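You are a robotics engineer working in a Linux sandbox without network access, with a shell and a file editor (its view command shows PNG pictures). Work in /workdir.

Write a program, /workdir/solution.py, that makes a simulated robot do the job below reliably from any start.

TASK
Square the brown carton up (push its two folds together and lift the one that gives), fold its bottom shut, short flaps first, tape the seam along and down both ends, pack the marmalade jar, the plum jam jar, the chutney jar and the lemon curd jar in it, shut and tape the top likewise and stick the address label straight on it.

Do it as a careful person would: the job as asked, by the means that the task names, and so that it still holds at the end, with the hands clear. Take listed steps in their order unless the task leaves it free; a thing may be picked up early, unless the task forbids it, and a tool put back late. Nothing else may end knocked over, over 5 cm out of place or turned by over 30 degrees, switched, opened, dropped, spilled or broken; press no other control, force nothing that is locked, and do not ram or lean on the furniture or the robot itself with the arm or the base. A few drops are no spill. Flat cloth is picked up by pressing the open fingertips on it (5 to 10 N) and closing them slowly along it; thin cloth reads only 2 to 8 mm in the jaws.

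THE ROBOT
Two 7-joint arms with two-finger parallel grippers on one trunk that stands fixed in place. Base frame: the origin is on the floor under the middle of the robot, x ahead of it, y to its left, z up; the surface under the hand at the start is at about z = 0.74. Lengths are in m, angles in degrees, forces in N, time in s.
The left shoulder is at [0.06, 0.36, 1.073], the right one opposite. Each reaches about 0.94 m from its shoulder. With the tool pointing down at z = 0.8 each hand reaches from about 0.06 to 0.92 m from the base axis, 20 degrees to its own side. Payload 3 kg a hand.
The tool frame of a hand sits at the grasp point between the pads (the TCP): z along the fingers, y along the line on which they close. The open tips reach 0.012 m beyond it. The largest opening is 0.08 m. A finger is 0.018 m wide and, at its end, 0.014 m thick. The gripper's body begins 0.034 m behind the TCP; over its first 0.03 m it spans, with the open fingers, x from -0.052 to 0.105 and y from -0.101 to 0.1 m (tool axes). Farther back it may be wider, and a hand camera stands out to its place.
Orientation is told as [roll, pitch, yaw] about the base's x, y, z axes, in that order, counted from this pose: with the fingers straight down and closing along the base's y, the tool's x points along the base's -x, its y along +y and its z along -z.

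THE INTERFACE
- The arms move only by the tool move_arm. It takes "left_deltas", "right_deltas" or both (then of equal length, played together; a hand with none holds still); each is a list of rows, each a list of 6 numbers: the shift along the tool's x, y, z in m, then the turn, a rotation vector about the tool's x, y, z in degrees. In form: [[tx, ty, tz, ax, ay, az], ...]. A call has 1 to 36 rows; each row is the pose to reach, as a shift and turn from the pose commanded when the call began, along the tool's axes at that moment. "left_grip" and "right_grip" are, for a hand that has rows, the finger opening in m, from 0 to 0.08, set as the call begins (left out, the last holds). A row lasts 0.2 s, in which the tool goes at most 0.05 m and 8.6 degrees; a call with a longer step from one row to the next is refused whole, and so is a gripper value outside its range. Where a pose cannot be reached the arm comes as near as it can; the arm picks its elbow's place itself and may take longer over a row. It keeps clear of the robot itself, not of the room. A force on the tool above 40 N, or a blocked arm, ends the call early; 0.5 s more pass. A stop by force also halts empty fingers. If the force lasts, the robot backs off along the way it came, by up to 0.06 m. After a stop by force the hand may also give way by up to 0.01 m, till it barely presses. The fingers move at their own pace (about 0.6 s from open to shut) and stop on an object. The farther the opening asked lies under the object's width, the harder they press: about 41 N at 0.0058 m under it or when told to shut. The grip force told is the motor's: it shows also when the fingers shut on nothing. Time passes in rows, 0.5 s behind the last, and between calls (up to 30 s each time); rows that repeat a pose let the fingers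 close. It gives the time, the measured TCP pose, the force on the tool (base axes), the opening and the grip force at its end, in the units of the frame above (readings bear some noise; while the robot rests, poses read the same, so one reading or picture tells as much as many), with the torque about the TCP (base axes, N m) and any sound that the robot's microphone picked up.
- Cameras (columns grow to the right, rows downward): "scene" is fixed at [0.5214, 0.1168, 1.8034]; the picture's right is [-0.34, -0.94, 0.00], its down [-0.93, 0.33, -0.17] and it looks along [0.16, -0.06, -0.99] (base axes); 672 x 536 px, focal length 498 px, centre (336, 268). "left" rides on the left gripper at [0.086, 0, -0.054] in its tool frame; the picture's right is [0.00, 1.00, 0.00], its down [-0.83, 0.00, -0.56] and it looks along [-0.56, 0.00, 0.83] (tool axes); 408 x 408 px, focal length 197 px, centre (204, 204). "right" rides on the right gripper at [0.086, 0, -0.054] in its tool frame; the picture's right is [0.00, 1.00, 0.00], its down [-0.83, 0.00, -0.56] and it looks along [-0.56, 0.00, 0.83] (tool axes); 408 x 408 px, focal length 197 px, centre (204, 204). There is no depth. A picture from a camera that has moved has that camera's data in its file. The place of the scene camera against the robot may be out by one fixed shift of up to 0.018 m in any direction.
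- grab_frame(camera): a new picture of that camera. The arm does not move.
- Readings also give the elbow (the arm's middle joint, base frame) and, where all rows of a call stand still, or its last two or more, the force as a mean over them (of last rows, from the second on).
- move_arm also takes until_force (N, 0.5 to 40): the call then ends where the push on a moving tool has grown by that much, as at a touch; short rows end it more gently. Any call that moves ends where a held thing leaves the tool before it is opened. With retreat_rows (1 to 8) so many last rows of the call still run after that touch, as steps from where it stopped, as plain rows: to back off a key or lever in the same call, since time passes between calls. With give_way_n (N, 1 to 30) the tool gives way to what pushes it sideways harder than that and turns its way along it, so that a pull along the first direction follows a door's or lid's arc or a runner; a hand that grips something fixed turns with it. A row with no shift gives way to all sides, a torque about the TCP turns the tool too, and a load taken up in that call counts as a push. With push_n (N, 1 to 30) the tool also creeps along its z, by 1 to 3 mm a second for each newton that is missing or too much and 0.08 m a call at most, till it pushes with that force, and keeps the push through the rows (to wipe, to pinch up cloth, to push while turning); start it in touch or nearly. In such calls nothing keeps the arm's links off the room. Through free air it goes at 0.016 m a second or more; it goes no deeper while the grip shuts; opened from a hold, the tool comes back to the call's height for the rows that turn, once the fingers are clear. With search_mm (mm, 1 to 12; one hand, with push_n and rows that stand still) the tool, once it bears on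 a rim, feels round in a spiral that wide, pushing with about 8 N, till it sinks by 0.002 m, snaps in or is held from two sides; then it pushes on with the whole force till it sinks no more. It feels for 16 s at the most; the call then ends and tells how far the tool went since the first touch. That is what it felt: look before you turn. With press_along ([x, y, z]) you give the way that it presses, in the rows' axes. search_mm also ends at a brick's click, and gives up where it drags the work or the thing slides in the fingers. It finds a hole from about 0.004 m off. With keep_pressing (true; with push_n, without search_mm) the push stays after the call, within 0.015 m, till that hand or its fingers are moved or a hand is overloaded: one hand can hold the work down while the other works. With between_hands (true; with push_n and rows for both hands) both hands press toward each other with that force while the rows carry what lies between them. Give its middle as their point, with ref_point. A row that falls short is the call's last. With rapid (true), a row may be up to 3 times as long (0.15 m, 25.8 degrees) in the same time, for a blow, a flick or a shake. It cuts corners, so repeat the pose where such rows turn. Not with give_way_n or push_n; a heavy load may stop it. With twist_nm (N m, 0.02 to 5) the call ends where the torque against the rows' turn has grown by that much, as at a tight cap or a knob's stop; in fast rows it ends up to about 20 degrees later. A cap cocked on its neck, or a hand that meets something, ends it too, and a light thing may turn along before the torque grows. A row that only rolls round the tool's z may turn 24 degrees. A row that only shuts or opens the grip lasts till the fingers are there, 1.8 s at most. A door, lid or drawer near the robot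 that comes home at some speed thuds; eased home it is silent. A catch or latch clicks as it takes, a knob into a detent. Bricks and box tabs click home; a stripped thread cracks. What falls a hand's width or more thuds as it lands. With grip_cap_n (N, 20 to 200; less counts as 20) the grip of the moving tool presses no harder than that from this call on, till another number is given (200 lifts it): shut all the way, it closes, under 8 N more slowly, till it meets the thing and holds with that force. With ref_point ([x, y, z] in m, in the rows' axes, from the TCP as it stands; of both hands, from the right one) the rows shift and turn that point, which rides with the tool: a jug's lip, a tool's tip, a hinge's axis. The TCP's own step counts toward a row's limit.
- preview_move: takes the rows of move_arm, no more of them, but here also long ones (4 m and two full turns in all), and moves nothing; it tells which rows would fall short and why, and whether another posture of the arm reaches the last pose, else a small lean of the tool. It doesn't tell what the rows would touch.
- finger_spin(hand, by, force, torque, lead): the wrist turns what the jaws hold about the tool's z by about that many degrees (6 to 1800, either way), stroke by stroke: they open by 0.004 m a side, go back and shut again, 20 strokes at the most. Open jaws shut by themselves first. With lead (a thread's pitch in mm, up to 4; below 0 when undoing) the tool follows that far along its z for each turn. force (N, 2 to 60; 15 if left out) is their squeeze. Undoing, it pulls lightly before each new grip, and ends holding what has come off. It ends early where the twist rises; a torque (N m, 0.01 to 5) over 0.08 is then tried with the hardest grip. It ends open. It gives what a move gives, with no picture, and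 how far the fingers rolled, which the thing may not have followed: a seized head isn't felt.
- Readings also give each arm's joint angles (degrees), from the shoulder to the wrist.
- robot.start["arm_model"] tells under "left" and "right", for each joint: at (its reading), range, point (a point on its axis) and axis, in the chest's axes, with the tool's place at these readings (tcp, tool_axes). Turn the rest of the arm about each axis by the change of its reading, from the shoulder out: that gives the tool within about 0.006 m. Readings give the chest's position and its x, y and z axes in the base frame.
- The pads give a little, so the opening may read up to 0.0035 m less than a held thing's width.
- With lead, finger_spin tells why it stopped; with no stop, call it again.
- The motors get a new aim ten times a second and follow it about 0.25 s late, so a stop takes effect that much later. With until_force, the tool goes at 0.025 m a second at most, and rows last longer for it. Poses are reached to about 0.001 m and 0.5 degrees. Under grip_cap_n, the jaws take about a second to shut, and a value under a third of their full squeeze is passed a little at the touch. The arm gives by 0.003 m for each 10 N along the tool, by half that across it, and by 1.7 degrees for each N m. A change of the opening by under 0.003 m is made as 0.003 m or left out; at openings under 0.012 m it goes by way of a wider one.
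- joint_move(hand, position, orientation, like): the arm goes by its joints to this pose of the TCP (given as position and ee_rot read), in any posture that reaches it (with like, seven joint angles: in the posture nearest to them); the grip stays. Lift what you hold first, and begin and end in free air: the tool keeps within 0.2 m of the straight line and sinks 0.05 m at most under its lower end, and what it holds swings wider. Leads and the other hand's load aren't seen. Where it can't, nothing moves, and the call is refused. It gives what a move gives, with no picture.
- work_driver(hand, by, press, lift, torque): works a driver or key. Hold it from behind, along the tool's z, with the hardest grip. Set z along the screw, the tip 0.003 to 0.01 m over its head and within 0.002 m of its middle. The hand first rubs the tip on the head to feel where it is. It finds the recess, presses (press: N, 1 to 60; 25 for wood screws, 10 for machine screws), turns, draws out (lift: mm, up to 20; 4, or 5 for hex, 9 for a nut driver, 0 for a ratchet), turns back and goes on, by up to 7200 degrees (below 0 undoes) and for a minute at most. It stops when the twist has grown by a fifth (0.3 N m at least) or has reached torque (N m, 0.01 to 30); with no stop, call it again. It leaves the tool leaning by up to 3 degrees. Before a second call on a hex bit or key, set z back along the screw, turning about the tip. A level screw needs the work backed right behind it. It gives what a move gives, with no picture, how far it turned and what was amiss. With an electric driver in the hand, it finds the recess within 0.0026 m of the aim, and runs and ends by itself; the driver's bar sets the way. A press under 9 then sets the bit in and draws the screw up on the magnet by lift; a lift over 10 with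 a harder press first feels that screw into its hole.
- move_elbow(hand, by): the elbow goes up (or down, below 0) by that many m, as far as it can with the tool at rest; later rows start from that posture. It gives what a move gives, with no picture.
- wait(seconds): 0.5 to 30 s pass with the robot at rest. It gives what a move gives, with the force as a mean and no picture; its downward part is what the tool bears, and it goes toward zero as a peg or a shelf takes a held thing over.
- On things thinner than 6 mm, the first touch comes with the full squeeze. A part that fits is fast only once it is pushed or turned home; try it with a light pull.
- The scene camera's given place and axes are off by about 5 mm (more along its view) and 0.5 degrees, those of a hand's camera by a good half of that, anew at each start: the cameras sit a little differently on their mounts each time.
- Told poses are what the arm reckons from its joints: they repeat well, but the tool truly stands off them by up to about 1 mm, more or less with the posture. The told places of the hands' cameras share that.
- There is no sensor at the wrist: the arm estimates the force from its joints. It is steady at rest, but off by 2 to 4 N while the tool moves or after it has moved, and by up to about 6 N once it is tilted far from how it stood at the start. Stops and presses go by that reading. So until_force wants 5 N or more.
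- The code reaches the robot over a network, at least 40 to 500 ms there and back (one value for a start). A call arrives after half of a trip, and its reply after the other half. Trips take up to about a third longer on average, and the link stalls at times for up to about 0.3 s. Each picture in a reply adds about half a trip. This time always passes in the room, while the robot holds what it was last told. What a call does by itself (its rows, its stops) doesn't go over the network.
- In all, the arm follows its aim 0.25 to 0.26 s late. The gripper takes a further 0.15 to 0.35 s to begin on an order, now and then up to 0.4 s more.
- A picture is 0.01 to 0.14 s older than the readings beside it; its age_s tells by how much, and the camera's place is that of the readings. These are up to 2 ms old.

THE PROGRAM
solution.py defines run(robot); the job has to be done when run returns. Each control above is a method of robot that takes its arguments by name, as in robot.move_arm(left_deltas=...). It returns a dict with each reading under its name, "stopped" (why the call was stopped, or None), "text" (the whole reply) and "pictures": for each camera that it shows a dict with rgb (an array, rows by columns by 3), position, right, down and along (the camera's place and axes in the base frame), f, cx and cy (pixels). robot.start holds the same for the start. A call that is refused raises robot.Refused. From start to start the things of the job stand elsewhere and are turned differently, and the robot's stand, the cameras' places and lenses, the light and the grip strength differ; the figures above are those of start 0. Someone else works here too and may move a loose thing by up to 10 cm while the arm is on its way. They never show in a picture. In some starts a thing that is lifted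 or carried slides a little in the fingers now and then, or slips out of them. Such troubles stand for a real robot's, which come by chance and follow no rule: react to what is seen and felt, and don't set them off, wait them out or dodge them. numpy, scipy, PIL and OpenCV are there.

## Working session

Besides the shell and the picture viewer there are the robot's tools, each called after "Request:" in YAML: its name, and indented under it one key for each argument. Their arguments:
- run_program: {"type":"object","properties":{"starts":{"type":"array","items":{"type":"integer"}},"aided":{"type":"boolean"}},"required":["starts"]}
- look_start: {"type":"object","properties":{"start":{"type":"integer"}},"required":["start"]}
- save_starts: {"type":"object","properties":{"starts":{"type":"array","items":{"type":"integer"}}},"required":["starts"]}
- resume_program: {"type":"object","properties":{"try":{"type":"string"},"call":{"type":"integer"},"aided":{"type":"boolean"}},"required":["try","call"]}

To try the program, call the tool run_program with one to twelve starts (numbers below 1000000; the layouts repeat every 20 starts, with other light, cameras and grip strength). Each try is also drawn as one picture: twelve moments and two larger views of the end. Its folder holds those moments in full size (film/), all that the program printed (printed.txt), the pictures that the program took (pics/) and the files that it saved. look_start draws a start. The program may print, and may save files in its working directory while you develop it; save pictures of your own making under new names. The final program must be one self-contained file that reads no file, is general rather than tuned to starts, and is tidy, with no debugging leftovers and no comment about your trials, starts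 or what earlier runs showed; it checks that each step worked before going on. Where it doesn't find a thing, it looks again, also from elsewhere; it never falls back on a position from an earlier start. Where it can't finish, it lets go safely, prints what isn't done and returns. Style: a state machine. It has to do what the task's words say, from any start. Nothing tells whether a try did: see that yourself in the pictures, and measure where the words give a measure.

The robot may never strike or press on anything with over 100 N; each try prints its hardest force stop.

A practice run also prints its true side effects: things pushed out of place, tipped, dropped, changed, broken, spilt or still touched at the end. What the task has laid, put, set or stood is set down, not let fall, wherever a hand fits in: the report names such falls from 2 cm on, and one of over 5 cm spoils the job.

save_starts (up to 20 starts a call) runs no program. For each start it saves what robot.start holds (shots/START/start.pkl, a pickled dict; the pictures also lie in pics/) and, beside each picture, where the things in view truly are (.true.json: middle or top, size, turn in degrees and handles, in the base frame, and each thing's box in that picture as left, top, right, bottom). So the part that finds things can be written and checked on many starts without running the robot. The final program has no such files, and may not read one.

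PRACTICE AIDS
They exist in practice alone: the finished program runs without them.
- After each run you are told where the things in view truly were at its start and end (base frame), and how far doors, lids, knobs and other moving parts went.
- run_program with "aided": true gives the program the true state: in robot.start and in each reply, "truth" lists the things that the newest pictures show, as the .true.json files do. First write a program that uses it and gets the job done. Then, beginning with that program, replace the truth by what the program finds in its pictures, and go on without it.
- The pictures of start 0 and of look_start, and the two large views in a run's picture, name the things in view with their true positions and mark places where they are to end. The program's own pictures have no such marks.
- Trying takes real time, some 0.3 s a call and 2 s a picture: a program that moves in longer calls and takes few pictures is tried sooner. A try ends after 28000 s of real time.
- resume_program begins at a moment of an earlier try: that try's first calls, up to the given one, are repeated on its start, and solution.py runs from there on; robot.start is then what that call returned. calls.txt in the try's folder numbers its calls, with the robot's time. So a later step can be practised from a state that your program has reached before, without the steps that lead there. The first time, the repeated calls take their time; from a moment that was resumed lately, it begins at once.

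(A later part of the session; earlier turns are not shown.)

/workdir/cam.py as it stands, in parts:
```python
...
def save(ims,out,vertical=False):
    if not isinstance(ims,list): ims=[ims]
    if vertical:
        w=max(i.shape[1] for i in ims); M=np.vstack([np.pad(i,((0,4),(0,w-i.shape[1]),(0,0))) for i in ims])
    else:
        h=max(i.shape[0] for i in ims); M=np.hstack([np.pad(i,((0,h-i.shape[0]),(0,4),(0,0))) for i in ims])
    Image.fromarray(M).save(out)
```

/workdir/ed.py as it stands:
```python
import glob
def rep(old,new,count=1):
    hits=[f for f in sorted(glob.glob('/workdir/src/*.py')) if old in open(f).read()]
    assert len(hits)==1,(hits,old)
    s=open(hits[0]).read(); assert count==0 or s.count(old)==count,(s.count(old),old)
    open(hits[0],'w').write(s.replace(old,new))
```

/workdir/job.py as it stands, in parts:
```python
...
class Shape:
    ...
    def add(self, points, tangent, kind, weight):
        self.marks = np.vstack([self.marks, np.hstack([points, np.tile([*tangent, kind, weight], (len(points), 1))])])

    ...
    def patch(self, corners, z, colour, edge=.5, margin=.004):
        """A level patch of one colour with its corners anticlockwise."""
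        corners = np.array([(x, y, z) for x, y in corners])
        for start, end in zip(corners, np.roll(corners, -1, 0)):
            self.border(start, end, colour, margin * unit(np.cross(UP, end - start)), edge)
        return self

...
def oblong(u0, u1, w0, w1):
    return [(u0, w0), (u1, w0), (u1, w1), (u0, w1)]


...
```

```bash
cd /workdir && python3 - <<'E'
from ed import rep
rep("""oblong(-.153, -.04, -.017, .017), .773, 'red')
               .patch(oblong(.005, .07, -.02, .028), .848, 'tape', margin=.006))""","""oblong(-.153, -.035, -.017, .017), .773, 'red')
               .patch(oblong(-.016, .092, -.024, .024), .81, 'tape', margin=.006))""")
E
python3 -c "import dev" && python3 - <<'E'
import ast,re
src=open('job.py').read(); t=ast.parse(src)
print('long',[i+1 for i,l in enumerate(src.split('\n')) if len(l)>128])
names=set()
for n in ast.walk(t):
    if isinstance(n,(ast.FunctionDef,ast.ClassDef)): names.add(n.name)
    if isinstance(n,ast.Name) and isinstance(n.ctx,ast.Store): names.add(n.id)
    if isinstance(n,ast.alias): names.add((n.asname or n.name))
print('once',[n for n in names if len(re.findall(r'\b'+re.escape(n)+r'\b',src))<2])
print('io',re.findall(r'open\(|pickle|truth|/workdir|time\.sleep',src))
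E
python3 -m pyflakes job.py 2>&1 | head -5; sed -n 1,24p job.py; grep -n "def ready_gun" -A62 job.py; grep -n "def flipped_gun_shape" -A14 job.py | head -3; cp job.py job_088.py; cp job.py solution.py
```

```text
long []
once []
io []
python3.13: No module named pyflakes
"""Erect a flat carton, tape its bottom, pack four jars, tape its top and label it.

Lengths are in metres and angles in degrees, in the robot's base frame. A carton's own
axes are u (along its long walls, from the robot's left to its right) and w (away from
the robot). Everything is located with the two hand cameras.
"""
import math
from contextlib import suppress
from dataclasses import dataclass, replace
from functools import cached_property
from itertools import groupby, pairwise

import cv2
import numpy as np
from scipy.optimize import linear_sum_assignment
from scipy.spatial.transform import Rotation

TABLE = 0.74
HANDS, SIDES = ('left', 'right'), (-1, 1)
OPEN = .08


class Setback(Exception):
    """A step did not come out as planned."""
1513:    def ready_gun(self):
1514-        """Finds the gun and sets it to rights if it has fallen. Gives where it lies."""
1515-        for _ in range(3):
1516-            gun = self.room.gun = self.home_in('right', 'tape gun', self.room.gun, over_gun, find_gun)
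1517-            self.gun_home = self.gun_home or gun
1518-            if gun.on_edge:
1519-                self.topple_gun(gun)
1520-            elif gun.askew:
1521-                self.right_gun(gun)
1522-            else:
1523-                return gun
1524-        raise Setback('the gun still lies askew')
1525-
1526-    def topple_gun(self, gun):
1527-        """Tilts a gun that stands on its edge by its handle, so that it comes to lie on its side plate."""
1528-        arms, upright = self.arms, (gun.at(-.1, z=.763), down(wrap(gun.yaw, 180)))
1529-        tilted = gun.at(-.1, -.015, .8), turn(gun.u, 42) @ upright[1]
1530-        arms.travel(right=above(upright, .15))
1531-        self.grip_handle(upright)
1532-        arms.go('right', above(upright, .015), tilted, twist=5)
1533-        arms.grip('right', OPEN)
1534-        arms.go('right', backed(tilted, .06), above(upright, .2))
1535-
1536-    def grip_handle(self, pose):
1537-        """Takes the gun's handle in a light grip, in which it can swing."""
1538-        self.arms.venture('right', pose, grip=.06)
1539-        if not .017 < self.arms.grip('right', 0, rows=6, grip_cap_n=20) < .04:
1540-            raise Setback('the handle is not between the fingers')
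1541-
1542-    def right_gun(self, gun):
1543-        """Lets a gun that lies askew hang from the end of its handle, and lays it down the right way up."""
1544-        arms, yaw = self.arms, wrap(gun.yaw, 180)
1545-        arms.travel(right=above(at_gun_tail(gun, yaw), .12))
1546-        self.grip_handle(at_gun_tail(gun, yaw))
1547-        arms.go('right', above(at_gun_tail(gun, yaw), .3), step=.02)
1548-        arms.go('right', *[above(at_gun_tail(gun, yaw), .42)] * 3, grip=0, grip_cap_n=200, step=.02)
1549-        goal = self.room.gun = Gun(self.gun_home.x, self.gun_home.y - .03, 50)
1550-        yaw = goal.yaw - 180 * ((abs(gun.yaw - yaw) > 90) != gun.flipped)
1551-        arms.travel(right=above(at_gun_tail(goal, yaw, 78), .15))
1552-        arms.go('right', above(at_gun_tail(goal, yaw, 78), .02), *(at_gun_tail(goal, yaw, angle) for angle in sweep(72, 0, 3)))
1553-        arms.grip('right', .06)
1554-        arms.go('right', above(arms.aim['right'], .2))
1555-
1556-    def take_gun(self):
1557-        """Lifts the gun so that it droops till its handle rests against the hand, and then grips it hard."""
1558-        arms, gun = self.arms, self.ready_gun()
1559-        arms.travel(right=over_gun(gun))
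1560-        self.grip_handle(gun_at_rest(gun))
1561-        self.droop = USUAL_DROOP
1562-        self.loads['right'] = gun_at_rest(self.gun_home)
1563-        arms.go('right', *[above(gun_at_rest(gun), .11)] * 3, step=.02)
1564-        arms.go('right', above(gun_at_rest(gun), .3), grip=0, grip_cap_n=200)
1565-        return 'lay_tape'
1566-
1567-    def held_carton(self):
1568-        """The carton as the left camera sees it from close by, while that hand holds it shut."""
1569-        shut, picture = replace(self.carton, flaps=(90, 90, 90, 90)), self.look('left')
1570-        place, score = candidates([picture], shut.shape, shut.place, .024, 6, .0015, BROAD)[0]
1571-        if score < .2 * agreement([picture], shut.shape, place)[1]:
1572-            raise Setback('the carton is not under the left hand')
1573-        return replace(self.carton, place=place) if place.distance(shut.place) > .005 else self.carton
1574-
1575-    def lay_tape(self):
432:def flipped_gun_shape():
433-    """The gun with its side plate on top, which hides most of the roll."""
434-    shape = Shape().patch(oblong(-.153, -.045, .005, .028), .777, 'red')
```

Request:
run_program:
  starts: [418,413,411,401,402,404,405,407,408,410]
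  aided: false

```text
start 418: the program ran to its end; ended at 789 s after 365 calls; force stops 0; side effects: none; picture: runs/088_start418/film.png
truly, at the start (base frame, m): marmalade jar middle [0.301, 0.132, 0.771], turned -59.0 degrees; brown carton inside top [0.37, -0.18, 0.818], turned -98.0 degrees; plum jam jar middle [0.357, 0.071, 0.771], turned -50.0 degrees; chutney jar middle [0.361, 0.187, 0.771], turned -41.0 degrees; lemon curd jar middle [0.417, 0.127, 0.771], turned -32.0 degrees; address label middle [0.547, 0.102, 0.815], turned -98.0 degrees; label feeder middle [0.572, 0.099, 0.777], turned -98.0 degrees; orange t-shirt middle [0.458, 0.464, 0.772], its own corners (two of the hem, then the upper outer ends) [[0.371, 0.457, 0.742], [0.444, 0.469, 0.741], [0.504, 0.366, 0.741], [0.4, 0.54, 0.741]], the middle of its top edge [0.546, 0.441, 0.742], 21% lying open; brown carton left top flap middle [0.503, -0.168, 0.748], turned to 0.0 degrees (shut 90.0, open 0.0); brown carton front top flap middle [0.502, -0.199, 0.742], turned to 0.0 degrees (shut 90.0, open 0.0); brown carton left wall middle [0.418, -0.157, 0.748], turned to 2.0 degrees (shut 90.0, open 0.0); red tray middle [0.359, 0.129, 0.746], turned -47.0 degrees; brown carton left bottom flap middle [0.334, -0.145, 0.748], turned to 0.0 degrees (shut 90.0, open 0.0); brown carton back top flap middle [0.482, -0.347, 0.751], turned to 0.0 degrees (shut 90.0, open 0.0); brown carton front bottom flap middle [0.326, -0.174, 0.742], turned to 0.0 degrees (shut 90.0, open 0.0); brown carton back wall middle [0.394, -0.335, 0.751], turned to 178.0 degrees (shut 90.0, open 0.0)
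truly, at the end (base frame, m): brown carton middle [0.542, -0.257, 0.792], turned -120.0 degrees; address label middle [0.506, -0.231, 0.845], turned 151.0 degrees; red tape gun middle [0.441, -0.519, 0.769], turned 13.0 degrees; label feeder middle [0.572, 0.099, 0.777], turned -98.0 degrees; red tray middle [0.359, 0.129, 0.746], turned -47.0 degrees; brown carton right top flap middle [0.439, -0.279, 0.839], turned to 90.0 degrees (shut 90.0, open 0.0); brown carton right wall middle [0.421, -0.312, 0.792], turned to 88.9 degrees (shut 90.0, open 0.0); brown carton front top flap middle [0.509, -0.238, 0.843], turned to 90.3 degrees (shut 90.0, open 0.0); brown carton left top flap middle [0.509, -0.16, 0.839], turned to 90.0 degrees (shut 90.0, open 0.0); brown carton left wall middle [0.528, -0.127, 0.792], turned to 88.9 degrees (shut 90.0, open 0.0); brown carton back top flap middle [0.44, -0.201, 0.843], turned to 90.3 degrees (shut 90.0, open 0.0)
truly, parts that move: brown carton left top flap turns from 90 (shut) to 0 (open) degrees: 0 at the start, -133.6 to 118.7 on the way, 90 at the end; brown carton front top flap turns from 90 (shut) to 0 (open) degrees: 0 at the start, -129.7 to 90.3 on the way, 90.3 at the end; brown carton left wall turns from 90 (shut) to 0 (open) degrees: 2 at the start, 2 to 102.5 on the way, 88.9 at the end; brown carton left bottom flap turns from 90 (shut) to 0 (open) degrees: 0 at the start, 0 to 165.2 on the way, 89.7 at the end; brown carton back top flap turns from 90 (shut) to 0 (open) degrees: 0 at the start, -128.6 to 90.3 on the way, 90.3 at the end; brown carton front bottom flap turns from 90 (shut) to 0 (open) degrees: 0 at the start, -0.7 to 90.4 on the way, 90 at the end; brown carton back wall turns from 90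 (shut) to 0 (open) degrees: 178 at the start, 77.5 to 178 on the way, 91.1 at the end; brown carton right wall turns from 90 (shut) to 0 (open) degrees: 2 at the start, 2 to 102.5 on the way, 88.9 at the end
The carton is packed, taped and labelled.

start 413: the program ran to its end; ended at 774 s after 356 calls; force stops 0; side effects: none; picture: runs/088_start413/film.png
truly, at the start (base frame, m): brown carton middle [0.518, -0.04, 0.742], turned -106.0 degrees; marmalade jar middle [0.431, 0.357, 0.771], turned -113.0 degrees; brown carton inside top [0.475, -0.028, 0.818], turned -106.0 degrees; plum jam jar middle [0.415, 0.277, 0.771], turned -104.0 degrees; chutney jar middle [0.511, 0.341, 0.771], turned -95.0 degrees; lemon curd jar middle [0.495, 0.261, 0.771], turned -86.0 degrees; address label middle [0.651, 0.201, 0.815], turned -80.0 degrees; brown carton left wall middle [0.526, -0.012, 0.748], turned to 2.0 degrees (shut 90.0, open 0.0); brown carton left top flap middle [0.608, -0.036, 0.748], turned to 0.0 degrees (shut 90.0, open 0.0); brown carton front top flap middle [0.603, -0.066, 0.742], turned to 0.0 degrees (shut 90.0, open 0.0); brown carton left bottom flap middle [0.445, 0.012, 0.748], turned to 0.0 degrees (shut 90.0, open 0.0); brown carton front bottom flap middle [0.433, -0.015, 0.742], turned to 0.0 degrees (shut 90.0, open 0.0); brown carton back wall middle [0.475, -0.184, 0.751], turned to 178.0 degrees (shut 90.0, open 0.0); brown carton back top flap middle [0.561, -0.209, 0.751], turned to 0.0 degrees (shut 90.0, open 0.0); brown carton back bottom flap middle [0.39, -0.159, 0.751], turned to 0.0 degrees (shut 90.0, open 0.0); red tray middle [0.463, 0.309, 0.746], turned -101.0 degrees
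truly, at the end (base frame, m): brown carton middle [0.547, -0.193, 0.792], turned -117.0 degrees; address label middle [0.508, -0.168, 0.845], turned 154.0 degrees; brown carton left top flap middle [0.509, -0.098, 0.839], turned to 90.0 degrees (shut 90.0, open 0.0); red tape gun middle [0.558, -0.391, 0.769], turned 1.0 degrees; brown carton left wall middle [0.526, -0.064, 0.792], turned to 88.9 degrees (shut 90.0, open 0.0); brown carton back top flap middle [0.443, -0.143, 0.843], turned to 90.3 degrees (shut 90.0, open 0.0); red tray middle [0.463, 0.309, 0.746], turned -101.0 degrees; label feeder middle [0.677, 0.206, 0.777], turned -80.0 degrees; yellow tea towel middle [0.688, -0.687, 0.768], its own corners [[0.685, -0.729, 0.741], [0.656, -0.808, 0.741], [0.738, -0.692, 0.741], [0.734, -0.552, 0.741]], 19% lying open; brown carton back wall middle [0.409, -0.126, 0.792], turned to 91.1 degrees (shut 90.0, open 0.0); brown carton front top flap middle [0.513, -0.176, 0.843], turned to 90.3 degrees (shut 90.0, open 0.0); brown carton right top flap middle [0.447, -0.221, 0.839], turned to 90.0 degrees (shut 90.0, open 0.0); brown carton right wall middle [0.43, -0.255, 0.792], turned to 88.9 degrees (shut 90.0, open 0.0)
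truly, parts that move: brown carton left wall turns from 90 (shut) to 0 (open) degrees: 2 at the start, 2 to 103.4 on the way, 88.9 at the end; brown carton left top flap turns from 90 (shut) to 0 (open) degrees: 0 at the start, -133.7 to 118.7 on the way, 90 at the end; brown carton front top flap turns from 90 (shut) to 0 (open) degrees: 0 at the start, -129.5 to 90.3 on the way, 90.3 at the end; brown carton left bottom flap turns from 90 (shut) to 0 (open) degrees: 0 at the start, 0 to 155.4 on the way, 89.7 at the end; brown carton front bottom flap turns from 90 (shut) to 0 (open) degrees: 0 at the start, -0.9 to 90.3 on the way, 90 at the end; brown carton back wall turns from 90 (shut) to 0 (open) degrees: 178 at the start, 76.6 to 178 on the way, 91.1 at the end; brown carton back top flap turns from 90 (shut) to 0 (open) degrees: 0 at the start, -129.3 to 90.3 on the way, 90.3 at the end; brown carton back bottom flap turns from 90 (shut) to 0 (open) degrees: 0 at the start, -11.4 to 90.3 on the way, 90 at the end
The carton is packed, taped and labelled.

start 411: the program ran to its end; ended at 915 s after 385 calls; force stops 0; side effects: none; picture: runs/088_start411/film.png
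truly, at the start (base frame, m): marmalade jar middle [0.348, 0.088, 0.771], turned -19.0 degrees; brown carton inside top [0.378, -0.33, 0.818], turned 2.0 degrees; plum jam jar middle [0.429, 0.078, 0.771], turned -10.0 degrees; chutney jar middle [0.358, 0.169, 0.771], turned -1.0 degrees; lemon curd jar middle [0.44, 0.159, 0.771], turned 8.0 degrees; address label middle [0.563, 0.066, 0.815], turned -97.0 degrees; brown carton back bottom flap middle [0.53, -0.368, 0.751], turned to 0.0 degrees (shut 90.0, open 0.0); label feeder middle [0.588, 0.063, 0.777], turned -97.0 degrees; brown carton back wall middle [0.526, -0.279, 0.751], turned to 178.0 degrees (shut 90.0, open 0.0); carton leaflet middle [0.807, -0.222, 0.873], turned -85.0 degrees; brown carton back top flap middle [0.522, -0.191, 0.751], turned to 0.0 degrees (shut 90.0, open 0.0); red tape gun middle [0.452, -0.537, 0.769], turned -14.0 degrees; brown carton front bottom flap middle [0.38, -0.374, 0.742], turned to 0.0 degrees (shut 90.0, open 0.0); brown carton left bottom flap middle [0.35, -0.372, 0.748], turned to 0.0 degrees (shut 90.0, open 0.0); brown carton left wall middle [0.346, -0.287, 0.748], turned to 2.0 degrees (shut 90.0, open 0.0); red tray middle [0.394, 0.124, 0.746], turned -7.0 degrees
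truly, at the end (base frame, m): brown carton middle [0.547, -0.257, 0.792], turned -124.0 degrees; address label middle [0.513, -0.229, 0.845], turned 146.0 degrees; red tape gun middle [0.46, -0.536, 0.769], turned -13.0 degrees; red tray middle [0.394, 0.123, 0.746], turned -7.0 degrees; label feeder middle [0.588, 0.063, 0.777], turned -97.0 degrees; brown carton right top flap middle [0.444, -0.273, 0.839], turned to 90.0 degrees (shut 90.0, open 0.0); brown carton right wall middle [0.423, -0.305, 0.792], turned to 88.8 degrees (shut 90.0, open 0.0); brown carton front top flap middle [0.516, -0.236, 0.843], turned to 90.3 degrees (shut 90.0, open 0.0); brown carton left top flap middle [0.522, -0.159, 0.839], turned to 90.0 degrees (shut 90.0, open 0.0); brown carton left wall middle [0.542, -0.127, 0.792], turned to 88.8 degrees (shut 90.0, open 0.0); brown carton back top flap middle [0.45, -0.196, 0.843], turned to 90.3 degrees (shut 90.0, open 0.0); brown carton back wall middle [0.418, -0.174, 0.792], turned to 91.2 degrees (shut 90.0, open 0.0)
truly, parts that move: brown carton back bottom flap turns from 90 (shut) to 0 (open) degrees: 0 at the start, -16.5 to 90.5 on the way, 90 at the end; brown carton back wall turns from 90 (shut) to 0 (open) degrees: 178 at the start, 77.3 to 178 on the way, 91.2 at the end; brown carton back top flap turns from 90 (shut) to 0 (open) degrees: 0 at the start, -127 to 90.3 on the way, 90.3 at the end; brown carton front bottom flap turns from 90 (shut) to 0 (open) degrees: 0 at the start, -0.6 to 90.5 on the way, 90 at the end; brown carton left bottom flap turns from 90 (shut) to 0 (open) degrees: 0 at the start, 0 to 157.6 on the way, 89.7 at the end; brown carton left wall turns from 90 (shut) to 0 (open) degrees: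 2 at the start, 2 to 102.7 on the way, 88.8 at the end; brown carton front top flap turns from 90 (shut) to 0 (open) degrees: 0 at the start, -131.3 to 90.3 on the way, 90.3 at the end; brown carton left top flap turns from 90 (shut) to 0 (open) degrees: 0 at the start, -131.4 to 118.7 on the way, 90 at the end
The carton is packed, taped and labelled.

start 401: the program ran to its end; ended at 1070 s after 444 calls; force stops 1, the hardest at 40 N; side effects: none; picture: runs/088_start401/film.png
truly, at the start (base frame, m): marmalade jar middle [0.524, 0.136, 0.771], turned 99.0 degrees; brown carton inside top [0.512, -0.128, 0.818], turned -115.0 degrees; plum jam jar middle [0.494, 0.212, 0.771], turned 108.0 degrees; chutney jar middle [0.448, 0.106, 0.771], turned 117.0 degrees; lemon curd jar middle [0.418, 0.182, 0.771], turned 126.0 degrees; address label middle [0.64, 0.129, 0.815], turned -93.0 degrees; orange t-shirt middle [0.559, 0.514, 0.772], its own corners (two of the hem, then the upper outer ends) [[0.471, 0.506, 0.742], [0.544, 0.519, 0.741], [0.604, 0.416, 0.741], [0.5, 0.59, 0.741]], the middle of its top edge [0.646, 0.491, 0.742], 21% lying open; brown carton back wall middle [0.491, -0.283, 0.751], turned to 178.0 degrees (shut 90.0, open 0.0); brown carton back top flap middle [0.571, -0.32, 0.751], turned to 0.0 degrees (shut 90.0, open 0.0); brown carton left wall middle [0.565, -0.119, 0.748], turned to 2.0 degrees (shut 90.0, open 0.0); brown carton back bottom flap middle [0.41, -0.246, 0.751], turned to 0.0 degrees (shut 90.0, open 0.0); brown carton front top flap middle [0.634, -0.184, 0.742], turned to 0.0 degrees (shut 90.0, open 0.0); brown carton left top flap middle [0.643, -0.155, 0.748], turned to 0.0 degrees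 (shut 90.0, open 0.0); brown carton front bottom flap middle [0.472, -0.11, 0.742], turned to 0.0 degrees (shut 90.0, open 0.0); brown carton left bottom flap middle [0.488, -0.084, 0.748], turned to 0.0 degrees (shut 90.0, open 0.0); label feeder middle [0.666, 0.127, 0.777], turned -93.0 degrees
truly, at the end (base frame, m): brown carton middle [0.422, -0.176, 0.792], turned 58.0 degrees; address label middle [0.513, -0.231, 0.845], turned 148.0 degrees; red tape gun middle [0.55, -0.494, 0.769], turned 7.0 degrees; red tray middle [0.471, 0.159, 0.746], turned 111.0 degrees; brown carton left top flap middle [0.45, -0.273, 0.839], turned to 90.0 degrees (shut 90.0, open 0.0); label feeder middle [0.666, 0.127, 0.777], turned -93.0 degrees; brown carton left wall middle [0.43, -0.306, 0.792], turned to 88.8 degrees (shut 90.0, open 0.0); brown carton back top flap middle [0.521, -0.235, 0.843], turned to 90.3 degrees (shut 90.0, open 0.0); brown carton right top flap middle [0.525, -0.158, 0.839], turned to 90.0 degrees (shut 90.0, open 0.0); brown carton right wall middle [0.545, -0.125, 0.792], turned to 88.8 degrees (shut 90.0, open 0.0); brown carton back wall middle [0.553, -0.256, 0.792], turned to 91.2 degrees (shut 90.0, open 0.0); brown carton front top flap middle [0.454, -0.196, 0.843], turned to 90.3 degrees (shut 90.0, open 0.0)
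truly, parts that move: brown carton back wall turns from 90 (shut) to 0 (open) degrees: 178 at the start, 77 to 178 on the way, 91.2 at the end; brown carton back top flap turns from 90 (shut) to 0 (open) degrees: 0 at the start, -129.1 to 90.3 on the way, 90.3 at the end; brown carton left wall turns from 90 (shut) to 0 (open) degrees: 2 at the start, 2 to 103 on the way, 88.8 at the end; brown carton back bottom flap turns from 90 (shut) to 0 (open) degrees: 0 at the start, -10.6 to 90.3 on the way, 90 at the end; brown carton front top flap turns from 90 (shut) to 0 (open) degrees: 0 at the start, -129.3 to 90.3 on the way, 90.3 at the end; brown carton left top flap turns from 90 (shut) to 0 (open) degrees: 0 at the start, -130 to 117.6 on the way, 90 at the end; brown carton front bottom flap turns from 90 (shut) to 0 (open) degrees: 0 at the start, -0.7 to 90.3 on the way, 90 at the end; brown carton left bottom flap turns from 90 (shut) to 0 (open) degrees: 0 at the start, 0 to 160.5 on the way, 89.7 at the end
square: stopped in row 13 (right hand): the force on the tool passed its limit at 40 N (the readings are from after the stop); the commanded pose is now the measured one
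return_gun: stopped in row 4 (right hand): the held thing left the tool; the commanded pose is now the measured one
The carton is packed, taped and labelled.

start 402: the program ran to its end; ended at 853 s after 354 calls; force stops 0; side effects: none; picture: runs/088_start402/film.png
truly, at the start (base frame, m): brown carton middle [0.517, -0.138, 0.742], turned -103.0 degrees; marmalade jar middle [0.371, 0.064, 0.771], turned -15.0 degrees; brown carton inside top [0.473, -0.127, 0.818], turned -103.0 degrees; plum jam jar middle [0.452, 0.059, 0.771], turned -6.0 degrees; chutney jar middle [0.375, 0.146, 0.771], turned 3.0 degrees; lemon curd jar middle [0.457, 0.141, 0.771], turned 12.0 degrees; address label middle [0.596, 0.075, 0.815], turned -64.0 degrees; label feeder middle [0.619, 0.086, 0.777], turned -64.0 degrees; red tray middle [0.414, 0.103, 0.746], turned -3.0 degrees; brown carton back top flap middle [0.568, -0.304, 0.751], turned to 0.0 degrees (shut 90.0, open 0.0); orange t-shirt middle [0.508, 0.464, 0.772], its own corners (two of the hem, then the upper outer ends) [[0.421, 0.457, 0.742], [0.494, 0.469, 0.741], [0.554, 0.366, 0.741], [0.45, 0.54, 0.741]], the middle of its top edge [0.596, 0.441, 0.742], 21% lying open; carton leaflet middle [0.823, -0.265, 0.873], turned -74.0 degrees; brown carton front top flap middle [0.603, -0.158, 0.742], turned to 0.0 degrees (shut 90.0, open 0.0); brown carton left top flap middle [0.606, -0.128, 0.748], turned to 0.0 degrees (shut 90.0, open 0.0); brown carton back wall middle [0.482, -0.283, 0.751], turned to 178.0 degrees (shut 90.0, open 0.0); brown carton left wall middle [0.524, -0.108, 0.748], turned to 2.0 degrees (shut 90.0, open 0.0)
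truly, at the end (base frame, m): brown carton middle [0.537, -0.26, 0.792], turned -125.0 degrees; address label middle [0.496, -0.231, 0.845], turned 145.0 degrees; red tape gun middle [0.474, -0.612, 0.769], turned 18.0 degrees; red tray middle [0.414, 0.103, 0.746], turned -3.0 degrees; label feeder middle [0.619, 0.086, 0.777], turned -64.0 degrees; brown carton right top flap middle [0.433, -0.272, 0.839], turned to 90.0 degrees (shut 90.0, open 0.0); brown carton right wall middle [0.412, -0.304, 0.792], turned to 88.9 degrees (shut 90.0, open 0.0); brown carton front top flap middle [0.506, -0.238, 0.843], turned to 90.3 degrees (shut 90.0, open 0.0); brown carton left top flap middle [0.513, -0.161, 0.839], turned to 90.0 degrees (shut 90.0, open 0.0); brown carton left wall middle [0.535, -0.129, 0.792], turned to 88.9 degrees (shut 90.0, open 0.0); brown carton back top flap middle [0.441, -0.195, 0.843], turned to 90.3 degrees (shut 90.0, open 0.0); brown carton back wall middle [0.41, -0.173, 0.792], turned to 91.1 degrees (shut 90.0, open 0.0)
truly, parts that move: brown carton back top flap turns from 90 (shut) to 0 (open) degrees: 0 at the start, -129 to 90.3 on the way, 90.3 at the end; brown carton front top flap turns from 90 (shut) to 0 (open) degrees: 0 at the start, -129.3 to 90.3 on the way, 90.3 at the end; brown carton left top flap turns from 90 (shut) to 0 (open) degrees: 0 at the start, -132.9 to 118.7 on the way, 90 at the end; brown carton back wall turns from 90 (shut) to 0 (open) degrees: 178 at the start, 77.2 to 178 on the way, 91.1 at the end; brown carton left wall turns from 90 (shut) to 0 (open) degrees: 2 at the start, 2 to 102.8 on the way, 88.9 at the end; brown carton back bottom flap turns from 90 (shut) to 0 (open) degrees: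 0 at the start, -12.2 to 90.3 on the way, 90 at the end; brown carton left bottom flap turns from 90 (shut) to 0 (open) degrees: 0 at the start, 0 to 165.7 on the way, 89.7 at the end; brown carton front bottom flap turns from 90 (shut) to 0 (open) degrees: 0 at the start, -0.7 to 90.3 on the way, 90 at the end
The carton is packed, taped and labelled.

start 404: the program ran to its end; ended at 809 s after 349 calls; force stops 0; side effects: none; picture: runs/088_start404/film.png
truly, at the start (base frame, m): brown carton middle [0.537, -0.229, 0.742], turned -104.0 degrees; marmalade jar middle [0.449, 0.09, 0.771], turned -124.0 degrees; brown carton inside top [0.494, -0.218, 0.818], turned -104.0 degrees; plum jam jar middle [0.418, 0.015, 0.771], turned -115.0 degrees; chutney jar middle [0.525, 0.059, 0.771], turned -106.0 degrees; lemon curd jar middle [0.493, -0.016, 0.771], turned -97.0 degrees; address label middle [0.653, 0.034, 0.815], turned -96.0 degrees; brown carton back wall middle [0.501, -0.374, 0.751], turned to 178.0 degrees (shut 90.0, open 0.0); brown carton back top flap middle [0.587, -0.395, 0.751], turned to 0.0 degrees (shut 90.0, open 0.0); brown carton back bottom flap middle [0.415, -0.353, 0.751], turned to 0.0 degrees (shut 90.0, open 0.0); brown carton front top flap middle [0.623, -0.25, 0.742], turned to 0.0 degrees (shut 90.0, open 0.0); brown carton left wall middle [0.544, -0.199, 0.748], turned to 2.0 degrees (shut 90.0, open 0.0); brown carton left top flap middle [0.627, -0.22, 0.748], turned to 0.0 degrees (shut 90.0, open 0.0); brown carton front bottom flap middle [0.451, -0.207, 0.742], turned to 0.0 degrees (shut 90.0, open 0.0); brown carton left bottom flap middle [0.462, -0.179, 0.748], turned to 0.0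 degrees (shut 90.0, open 0.0); label feeder middle [0.679, 0.031, 0.777], turned -96.0 degrees
truly, at the end (base frame, m): brown carton middle [0.551, -0.275, 0.792], turned -122.0 degrees; address label middle [0.51, -0.248, 0.845], turned 148.0 degrees; red tape gun middle [0.571, -0.633, 0.769], turned -8.0 degrees; brown carton right top flap middle [0.448, -0.294, 0.839], turned to 90.0 degrees (shut 90.0, open 0.0); red tray middle [0.471, 0.037, 0.746], turned -112.0 degrees; brown carton right wall middle [0.429, -0.327, 0.792], turned to 88.9 degrees (shut 90.0, open 0.0); brown carton front top flap middle [0.518, -0.255, 0.843], turned to 90.3 degrees (shut 90.0, open 0.0); label feeder middle [0.679, 0.031, 0.777], turned -96.0 degrees; brown carton back top flap middle [0.451, -0.216, 0.843], turned to 90.3 degrees (shut 90.0, open 0.0); brown carton left top flap middle [0.521, -0.177, 0.839], turned to 90.0 degrees (shut 90.0, open 0.0); brown carton left wall middle [0.54, -0.144, 0.792], turned to 88.9 degrees (shut 90.0, open 0.0)
truly, parts that move: brown carton back wall turns from 90 (shut) to 0 (open) degrees: 178 at the start, 77.1 to 178 on the way, 91.1 at the end; brown carton back top flap turns from 90 (shut) to 0 (open) degrees: 0 at the start, -128.3 to 90.3 on the way, 90.3 at the end; brown carton back bottom flap turns from 90 (shut) to 0 (open) degrees: 0 at the start, -14.8 to 90.3 on the way, 90 at the end; brown carton front top flap turns from 90 (shut) to 0 (open) degrees: 0 at the start, -130 to 90.3 on the way, 90.3 at the end; brown carton left wall turns from 90 (shut) to 0 (open) degrees: 2 at the start, 2 to 102.9 on the way, 88.9 at the end; brown carton left top flap turns from 90 (shut) to 0 (open) degrees: 0 at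 the start, -132.6 to 118.7 on the way, 90 at the end; brown carton front bottom flap turns from 90 (shut) to 0 (open) degrees: 0 at the start, -0.7 to 90.4 on the way, 90 at the end; brown carton left bottom flap turns from 90 (shut) to 0 (open) degrees: 0 at the start, 0 to 163.9 on the way, 89.7 at the end
The carton is packed, taped and labelled.

start 405: the program ran to its end; ended at 789 s after 371 calls; force stops 0; side effects: none; picture: runs/088_start405/film.png
truly, at the start (base frame, m): brown carton middle [0.498, -0.186, 0.742], turned -77.0 degrees; marmalade jar middle [0.457, 0.147, 0.771], turned -103.0 degrees; brown carton inside top [0.454, -0.195, 0.818], turned -77.0 degrees; plum jam jar middle [0.456, 0.065, 0.771], turned -94.0 degrees; chutney jar middle [0.539, 0.145, 0.771], turned -85.0 degrees; lemon curd jar middle [0.538, 0.063, 0.771], turned -76.0 degrees; address label middle [0.644, 0.119, 0.815], turned -87.0 degrees; brown carton left wall middle [0.491, -0.156, 0.748], turned to 2.0 degrees (shut 90.0, open 0.0); brown carton left bottom flap middle [0.408, -0.175, 0.748], turned to 0.0 degrees (shut 90.0, open 0.0); brown carton left top flap middle [0.574, -0.137, 0.748], turned to 0.0 degrees (shut 90.0, open 0.0); brown carton front bottom flap middle [0.411, -0.205, 0.742], turned to 0.0 degrees (shut 90.0, open 0.0); brown carton front top flap middle [0.584, -0.166, 0.742], turned to 0.0 degrees (shut 90.0, open 0.0); red tray middle [0.498, 0.105, 0.746], turned -91.0 degrees; brown carton back wall middle [0.531, -0.332, 0.751], turned to 178.0 degrees (shut 90.0, open 0.0); label feeder middle [0.67, 0.12, 0.777], turned -87.0 degrees; brown carton back bottom flap middle [0.444, -0.351, 0.751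], turned to 0.0 degrees (shut 90.0, open 0.0)
truly, at the end (base frame, m): brown carton middle [0.549, -0.251, 0.792], turned -118.0 degrees; address label middle [0.51, -0.225, 0.845], turned 152.0 degrees; red tape gun middle [0.548, -0.53, 0.769], turned 3.0 degrees; red tray middle [0.498, 0.105, 0.746], turned -91.0 degrees; brown carton right top flap middle [0.448, -0.275, 0.839], turned to 90.0 degrees (shut 90.0, open 0.0); brown carton right wall middle [0.43, -0.309, 0.792], turned to 88.9 degrees (shut 90.0, open 0.0); brown carton left top flap middle [0.514, -0.155, 0.839], turned to 90.0 degrees (shut 90.0, open 0.0); brown carton front top flap middle [0.516, -0.233, 0.843], turned to 90.3 degrees (shut 90.0, open 0.0); brown carton left wall middle [0.532, -0.121, 0.792], turned to 88.9 degrees (shut 90.0, open 0.0); brown carton back top flap middle [0.447, -0.198, 0.843], turned to 90.3 degrees (shut 90.0, open 0.0)
truly, parts that move: brown carton left wall turns from 90 (shut) to 0 (open) degrees: 2 at the start, 2 to 103.1 on the way, 88.9 at the end; brown carton left bottom flap turns from 90 (shut) to 0 (open) degrees: 0 at the start, 0 to 164.5 on the way, 89.7 at the end; brown carton left top flap turns from 90 (shut) to 0 (open) degrees: 0 at the start, -132.6 to 118.7 on the way, 90 at the end; brown carton front bottom flap turns from 90 (shut) to 0 (open) degrees: 0 at the start, -0.3 to 90.4 on the way, 90 at the end; brown carton front top flap turns from 90 (shut) to 0 (open) degrees: 0 at the start, -129.5 to 90.3 on the way, 90.3 at the end; brown carton back wall turns from 90 (shut) to 0 (open) degrees: 178 at the start, 76.9 to 178 on the way, 91.1 at the end; brown carton back bottom flap turns from 90 (shut) to 0 (open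) degrees: 0 at the start, -17.1 to 90.3 on the way, 90 at the end; brown carton back top flap turns from 90 (shut) to 0 (open) degrees: 0 at the start, -128.9 to 90.3 on the way, 90.3 at the end
The carton is packed, taped and labelled.

start 407: the program ran to its end; ended at 802 s after 349 calls; force stops 0; side effects: none; picture: runs/088_start407/film.png
truly, at the start (base frame, m): brown carton middle [0.519, -0.218, 0.742], turned -73.0 degrees; marmalade jar middle [0.457, 0.124, 0.771], turned 157.0 degrees; brown carton inside top [0.476, -0.231, 0.818], turned -73.0 degrees; plum jam jar middle [0.376, 0.139, 0.771], turned 166.0 degrees; chutney jar middle [0.442, 0.044, 0.771], turned 175.0 degrees; lemon curd jar middle [0.361, 0.059, 0.771], turned -176.0 degrees; address label middle [0.598, 0.049, 0.815], turned -78.0 degrees; carton leaflet middle [0.826, -0.201, 0.873], turned -93.0 degrees; brown carton back top flap middle [0.648, -0.335, 0.751], turned to 0.0 degrees (shut 90.0, open 0.0); label feeder middle [0.623, 0.055, 0.777], turned -78.0 degrees; brown carton front top flap middle [0.603, -0.192, 0.742], turned to 0.0 degrees (shut 90.0, open 0.0); brown carton left top flap middle [0.591, -0.164, 0.748], turned to 0.0 degrees (shut 90.0, open 0.0); brown carton back wall middle [0.563, -0.361, 0.751], turned to 178.0 degrees (shut 90.0, open 0.0); brown carton left wall middle [0.51, -0.189, 0.748], turned to 2.0 degrees (shut 90.0, open 0.0); brown carton back bottom flap middle [0.478, -0.388, 0.751], turned to 0.0 degrees (shut 90.0, open 0.0); brown carton left bottom flap middle [0.429, -0.215, 0.748], turned to 0.0 degrees (shut 90.0, open 0.0)
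truly, at the end (base frame, m): brown carton middle [0.545, -0.259, 0.792], turned -121.0 degrees; address label middle [0.504, -0.231, 0.845], turned 149.0 degrees; red tape gun middle [0.48, -0.616, 0.769], turned 14.0 degrees; red tray middle [0.409, 0.091, 0.746], turned 169.0 degrees; brown carton right top flap middle [0.443, -0.279, 0.839], turned to 90.0 degrees (shut 90.0, open 0.0); label feeder middle [0.623, 0.059, 0.777], turned -78.0 degrees; brown carton right wall middle [0.424, -0.312, 0.792], turned to 88.9 degrees (shut 90.0, open 0.0); brown carton front top flap middle [0.513, -0.239, 0.843], turned to 90.3 degrees (shut 90.0, open 0.0); brown carton left top flap middle [0.515, -0.162, 0.839], turned to 90.0 degrees (shut 90.0, open 0.0); brown carton left wall middle [0.534, -0.129, 0.792], turned to 88.9 degrees (shut 90.0, open 0.0); brown carton back top flap middle [0.445, -0.202, 0.843], turned to 90.3 degrees (shut 90.0, open 0.0)
truly, parts that move: brown carton back top flap turns from 90 (shut) to 0 (open) degrees: 0 at the start, -128.2 to 90.3 on the way, 90.3 at the end; brown carton front top flap turns from 90 (shut) to 0 (open) degrees: 0 at the start, -130.2 to 90.3 on the way, 90.3 at the end; brown carton left top flap turns from 90 (shut) to 0 (open) degrees: 0 at the start, -132.6 to 118.7 on the way, 90 at the end; brown carton back wall turns from 90 (shut) to 0 (open) degrees: 178 at the start, 77 to 178 on the way, 91.1 at the end; brown carton left wall turns from 90 (shut) to 0 (open) degrees: 2 at the start, 2 to 103 on the way, 88.9 at the end; brown carton back bottom flap turns from 90 (shut) to 0 (open) degrees: 0 at the start, -12.9 to 90.4 on the way, 90 at the end; brown carton left bottom flap turns from 90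 (shut) to 0 (open) degrees: 0 at the start, 0 to 164.3 on the way, 89.7 at the end; brown carton front bottom flap turns from 90 (shut) to 0 (open) degrees: 0 at the start, -1.1 to 90.4 on the way, 90 at the end
The carton is packed, taped and labelled.

start 408: the program ran to its end; ended at 784 s after 344 calls; force stops 0; side effects: none; picture: runs/088_start408/film.png
truly, at the start (base frame, m): brown carton middle [0.441, -0.158, 0.742], turned -99.0 degrees; marmalade jar middle [0.409, 0.058, 0.771], turned 35.0 degrees; brown carton inside top [0.397, -0.151, 0.818], turned -99.0 degrees; plum jam jar middle [0.465, 0.118, 0.771], turned 44.0 degrees; chutney jar middle [0.349, 0.114, 0.771], turned 53.0 degrees; lemon curd jar middle [0.405, 0.174, 0.771], turned 62.0 degrees; address label middle [0.606, 0.144, 0.815], turned -81.0 degrees; label feeder middle [0.632, 0.148, 0.777], turned -81.0 degrees; red tray middle [0.407, 0.116, 0.746], turned 47.0 degrees; carton leaflet middle [0.816, -0.249, 0.873], turned -94.0 degrees; brown carton back top flap middle [0.505, -0.32, 0.751], turned to 0.0 degrees (shut 90.0, open 0.0); brown carton front top flap middle [0.529, -0.172, 0.742], turned to 0.0 degrees (shut 90.0, open 0.0); brown carton left top flap middle [0.53, -0.142, 0.748], turned to 0.0 degrees (shut 90.0, open 0.0); brown carton back wall middle [0.417, -0.306, 0.751], turned to 178.0 degrees (shut 90.0, open 0.0); red tape gun middle [0.49, -0.523, 0.769], turned -12.0 degrees; orange t-shirt middle [0.509, 0.514, 0.772], its own corners (two of the hem, then the upper outer ends) [[0.421, 0.506, 0.742], [0.494, 0.519, 0.741], [0.554, 0.416, 0.741], [0.45, 0.59, 0.741]], the middle of its top edge [0.596, 0.491,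 0.742], 21% lying open
truly, at the end (base frame, m): brown carton middle [0.546, -0.256, 0.792], turned -121.0 degrees; address label middle [0.507, -0.228, 0.845], turned 149.0 degrees; red tape gun middle [0.492, -0.524, 0.769], turned -10.0 degrees; red tray middle [0.407, 0.116, 0.746], turned 47.0 degrees; label feeder middle [0.632, 0.148, 0.777], turned -81.0 degrees; brown carton right top flap middle [0.443, -0.276, 0.839], turned to 90.0 degrees (shut 90.0, open 0.0); brown carton right wall middle [0.424, -0.309, 0.792], turned to 88.9 degrees (shut 90.0, open 0.0); brown carton front top flap middle [0.513, -0.236, 0.843], turned to 90.3 degrees (shut 90.0, open 0.0); brown carton left top flap middle [0.516, -0.159, 0.839], turned to 90.0 degrees (shut 90.0, open 0.0); brown carton left wall middle [0.535, -0.126, 0.792], turned to 88.9 degrees (shut 90.0, open 0.0); brown carton back top flap middle [0.446, -0.199, 0.843], turned to 90.3 degrees (shut 90.0, open 0.0); yellow tea towel middle [0.638, -0.787, 0.768], its own corners [[0.635, -0.83, 0.741], [0.606, -0.908, 0.741], [0.688, -0.792, 0.741], [0.684, -0.653, 0.741]], 19% lying open
truly, parts that move: brown carton back top flap turns from 90 (shut) to 0 (open) degrees: 0 at the start, -126.7 to 90.3 on the way, 90.3 at the end; brown carton front top flap turns from 90 (shut) to 0 (open) degrees: 0 at the start, -132.5 to 90.3 on the way, 90.3 at the end; brown carton left top flap turns from 90 (shut) to 0 (open) degrees: 0 at the start, -133.7 to 118.7 on the way, 90 at the end; brown carton back wall turns from 90 (shut) to 0 (open) degrees: 178 at the start, 76.5 to 178 on the way, 91.1 at the end; brown carton left wall turns from 90 (shut) to 0 (open) degrees: 2 at the start, 2 to 103.5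 on the way, 88.9 at the end; brown carton back bottom flap turns from 90 (shut) to 0 (open) degrees: 0 at the start, -14.3 to 90.3 on the way, 90 at the end; brown carton left bottom flap turns from 90 (shut) to 0 (open) degrees: 0 at the start, 0 to 164.8 on the way, 89.7 at the end; brown carton front bottom flap turns from 90 (shut) to 0 (open) degrees: 0 at the start, -0.2 to 90.3 on the way, 90 at the end
The carton is packed, taped and labelled.

start 410: the program ran to its end; ended at 847 s after 389 calls; force stops 1, the hardest at 40 N; side effects: none; picture: runs/088_start410/film.png
truly, at the start (base frame, m): marmalade jar middle [0.33, 0.054, 0.771], turned -16.0 degrees; brown carton inside top [0.425, -0.153, 0.818], turned -109.0 degrees; plum jam jar middle [0.412, 0.049, 0.771], turned -7.0 degrees; chutney jar middle [0.335, 0.136, 0.771], turned 2.0 degrees; lemon curd jar middle [0.417, 0.131, 0.771], turned 11.0 degrees; address label middle [0.534, 0.095, 0.815], turned -87.0 degrees; label feeder middle [0.56, 0.096, 0.777], turned -87.0 degrees; carton leaflet middle [0.767, -0.269, 0.873], turned -104.0 degrees; brown carton back top flap middle [0.502, -0.338, 0.751], turned to 0.0 degrees (shut 90.0, open 0.0); brown carton front top flap middle [0.551, -0.196, 0.742], turned to 0.0 degrees (shut 90.0, open 0.0); brown carton left top flap middle [0.557, -0.167, 0.748], turned to 0.0 degrees (shut 90.0, open 0.0); brown carton back wall middle [0.418, -0.309, 0.751], turned to 178.0 degrees (shut 90.0, open 0.0); brown carton left wall middle [0.477, -0.139, 0.748], turned to 2.0 degrees (shut 90.0, open 0.0); red tray middle [0.374, 0.092, 0.746], turned -4.0 degrees; orange t-shirt middle [0.458, 0.514, 0.772], its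 own corners (two of the hem, then the upper outer ends) [[0.371, 0.507, 0.742], [0.444, 0.519, 0.741], [0.504, 0.416, 0.741], [0.4, 0.59, 0.741]], the middle of its top edge [0.546, 0.491, 0.742], 21% lying open; brown carton back bottom flap middle [0.334, -0.28, 0.751], turned to 0.0 degrees (shut 90.0, open 0.0)
truly, at the end (base frame, m): brown carton middle [0.541, -0.256, 0.792], turned -122.0 degrees; address label middle [0.498, -0.234, 0.845], turned 149.0 degrees; red tape gun middle [0.449, -0.529, 0.769], turned 18.0 degrees; label feeder middle [0.56, 0.096, 0.777], turned -87.0 degrees; red tray middle [0.374, 0.092, 0.746], turned -4.0 degrees; brown carton right top flap middle [0.438, -0.275, 0.839], turned to 90.0 degrees (shut 90.0, open 0.0); brown carton right wall middle [0.419, -0.308, 0.792], turned to 88.9 degrees (shut 90.0, open 0.0); brown carton front top flap middle [0.509, -0.236, 0.843], turned to 90.3 degrees (shut 90.0, open 0.0); brown carton left top flap middle [0.512, -0.159, 0.839], turned to 90.0 degrees (shut 90.0, open 0.0); brown carton left wall middle [0.531, -0.126, 0.792], turned to 88.9 degrees (shut 90.0, open 0.0); yellow tea towel middle [0.588, -0.787, 0.768], its own corners [[0.585, -0.83, 0.741], [0.556, -0.908, 0.741], [0.638, -0.792, 0.741], [0.634, -0.652, 0.741]], 19% lying open; brown carton back top flap middle [0.441, -0.198, 0.843], turned to 90.3 degrees (shut 90.0, open 0.0)
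truly, parts that move: brown carton back top flap turns from 90 (shut) to 0 (open) degrees: 0 at the start, -128.6 to 90.3 on the way, 90.3 at the end; brown carton front top flap turns from 90 (shut) to 0 (open) degrees: 0 at the start, -130.5 to 90.3 on the way, 90.3 at the end; brown carton left top flap turns from 90 (shut) to 0 (open) degrees: 0 at the start, -131.7 to 118.7 on the way, 90 at the end; brown carton back wall turns from 90 (shut) to 0 (open) degrees: 178 at the start, 77.3 to 178 on the way, 91.1 at the end; brown carton left wall turns from 90 (shut) to 0 (open) degrees: 2 at the start, 2 to 102.7 on the way, 88.9 at the end; brown carton back bottom flap turns from 90 (shut) to 0 (open) degrees: 0 at the start, -12.9 to 90.3 on the way, 90 at the end; brown carton left bottom flap turns from 90 (shut) to 0 (open) degrees: 0 at the start, 0 to 163.7 on the way, 89.7 at the end; brown carton front bottom flap turns from 90 (shut) to 0 (open) degrees: 0 at the start, -0.5 to 90.4 on the way, 90 at the end
square: stopped in row 3 (left hand): the force on the tool passed its limit at 40 N (the readings are from after the stop); the commanded pose is now the measured one
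The carton is packed, taped and labelled.
```

```bash
cd /workdir; cmp solution.py job_088.py && cmp solution.py runs/088_start410/solution.py && echo same; ls runs/088_start401/film; ls runs/088_start401/pics | grep png | tr '\n' ' '; cat sh.py
```

```text
same
00_0s.png
01_42s.png
02_84s.png
03_108s.png
04_167s.png
05_237s.png
06_343s.png
07_487s.png
08_678s.png
09_795s.png
10_931s.png
11_1070s.png
000_left.png 000_right.png 000_scene.png 002_left.png 004_right.png 008_left.png 009_right.png 022_left.png 023_right.png 026_left.png 027_right.png 046_left.png 047_right.png 060_left.png 061_right.png 064_left.png 065_right.png 076_left.png 077_right.png 091_left.png 092_right.png 101_left.png 102_right.png 113_left.png 114_right.png 122_right.png 129_left.png 133_left.png 135_left.png 146_left.png 158_left.png 164_left.png 168_left.png 179_left.png 190_left.png 197_left.png 200_left.png 211_left.png 224_left.png 225_right.png 227_right.png 229_right.png 244_left.png 245_right.png 255_left.png 256_right.png 268_left.png 269_right.png 281_left.png 282_right.png 289_left.png 290_right.png 296_left.png 297_right.png 301_left.png 314_left.png 315_right.png 319_left.png 332_left.png 333_right.png 337_left.png 350_left.png 351_right.png 354_left.png 368_left.png 369_right.png 371_left.png 372_right.png 381_left.png 382_right.png 400_right.png 406_left.png 409_left.png 411_left.png 422_left.png 433_left.png 439_left.png 442_left.png 452_left.png 462_left.png 463_right.png 467_left.png 474_right.png 496_left.png 497_right.png import sys
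from dev import *
d=sys.argv[1]; ims=[np.array(Image.open('/workdir/runs/%s/pics/%s.png'%(d,n)).convert('RGB')) for n in sys.argv[2:]]
sheet(ims,min(4,len(ims)))
```

```bash
cd /workdir && cat > t23.py <<'E'
import os,sys,numpy as np,cv2
from PIL import Image
def row(s):
    d='runs/088_start%d/pics/'%s
    fs=sorted(f[:-4] for f in os.listdir(d) if f.endswith('.png') and not f.startswith('000'))[2:]
    ev=[];i=0
    while i<len(fs):
        n=int(fs[i][:3])
        if fs[i].endswith('left') and i+1<len(fs) and fs[i+1]=='%03d_right'%(n+1): ev.append(('P',fs[i],fs[i+1])); i+=2
        else: ev.append((fs[i][4].upper(),fs[i])); i+=1
    k=''.join(e[0] for e in ev)
    import re
    m=re.search(r'(L+P){4,}',k)
    packed=ev[m.end()-1]
    j=m.start()-1
    while k[j-1]=='P': j-=1
    bottom=ev[j]
    names=[bottom[1],bottom[2],packed[1],ev[-1][1],ev[-1][2]]
    print(s,k,names)
    ims=[np.array(Image.open(d+n+'.png').convert('RGB'))[40:360,44:364].copy() for n in names]
    cv2.putText(ims[0],str(s),(5,25),0,.8,(255,255,255),2)
    return np.hstack(ims)
S=[418,413,411,401,402,404,405,407,408,410]
Image.fromarray(np.vstack([row(s) for s in S[:5]])).save('v/a.png')
Image.fromarray(np.vstack([row(s) for s in S[5:]])).save('v/b.png')
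E
python3 t23.py
```

```text
418 PPPPPPPRLLLLLLLLPPPPPPLPLPLPLPPPRLLLLLLLPLRP ['154_left', '155_right', '283_left', '410_left', '411_right']
413 PPPPPPRLLLLLLLLPPPPPLPLPLPLPPPPRLLLLLLLLPLRP ['145_left', '146_right', '265_left', '403_left', '404_right']
411 PPPPPPPPPRLLLLLLLPPPPPPLPLPLPLPPPRLLLLLLLLPLRP ['177_left', '178_right', '305_left', '434_left', '435_right']
401 PPPPPPPPPPRLLLLLLLLLLLLPRRPPPPPPLPLPLPLPPPRLLLLLLLLPLRP ['244_left', '245_right', '368_left', '496_left', '497_right']
402 PPPPPPPRLLLLLLLLPPPPPLPLPLPLPPPRLLLLLLLLPLRP ['156_left', '157_right', '272_left', '402_left', '403_right']
404 PPPPPPRLLLLLLLPPPPPPLPLPLPLPPPRLLLLLLLPLRP ['142_left', '143_right', '268_left', '396_left', '397_right']
405 PPPPPPPPRLLLLLLLPPPPPPLPLPLPLPPPRLLLLLLLPLRP ['164_left', '165_right', '289_left', '417_left', '418_right']
407 PPPPPPPRLLLLLLLPPPPPLPLPLPLPPPRLLLLLLLPLRP ['152_left', '153_right', '269_left', '396_left', '397_right']
408 PPPPPPRLLLLLLLLPPPPPLPLPLPLPPPRLLLLLLLLPLRP ['144_left', '145_right', '261_left', '390_left', '391_right']
410 PPPPPPPPPPRLLLLLLLPPPPPPLPLPLPLPPPRLLLLLLLLPLRP ['179_left', '180_right', '307_left', '435_left', '436_right']
```

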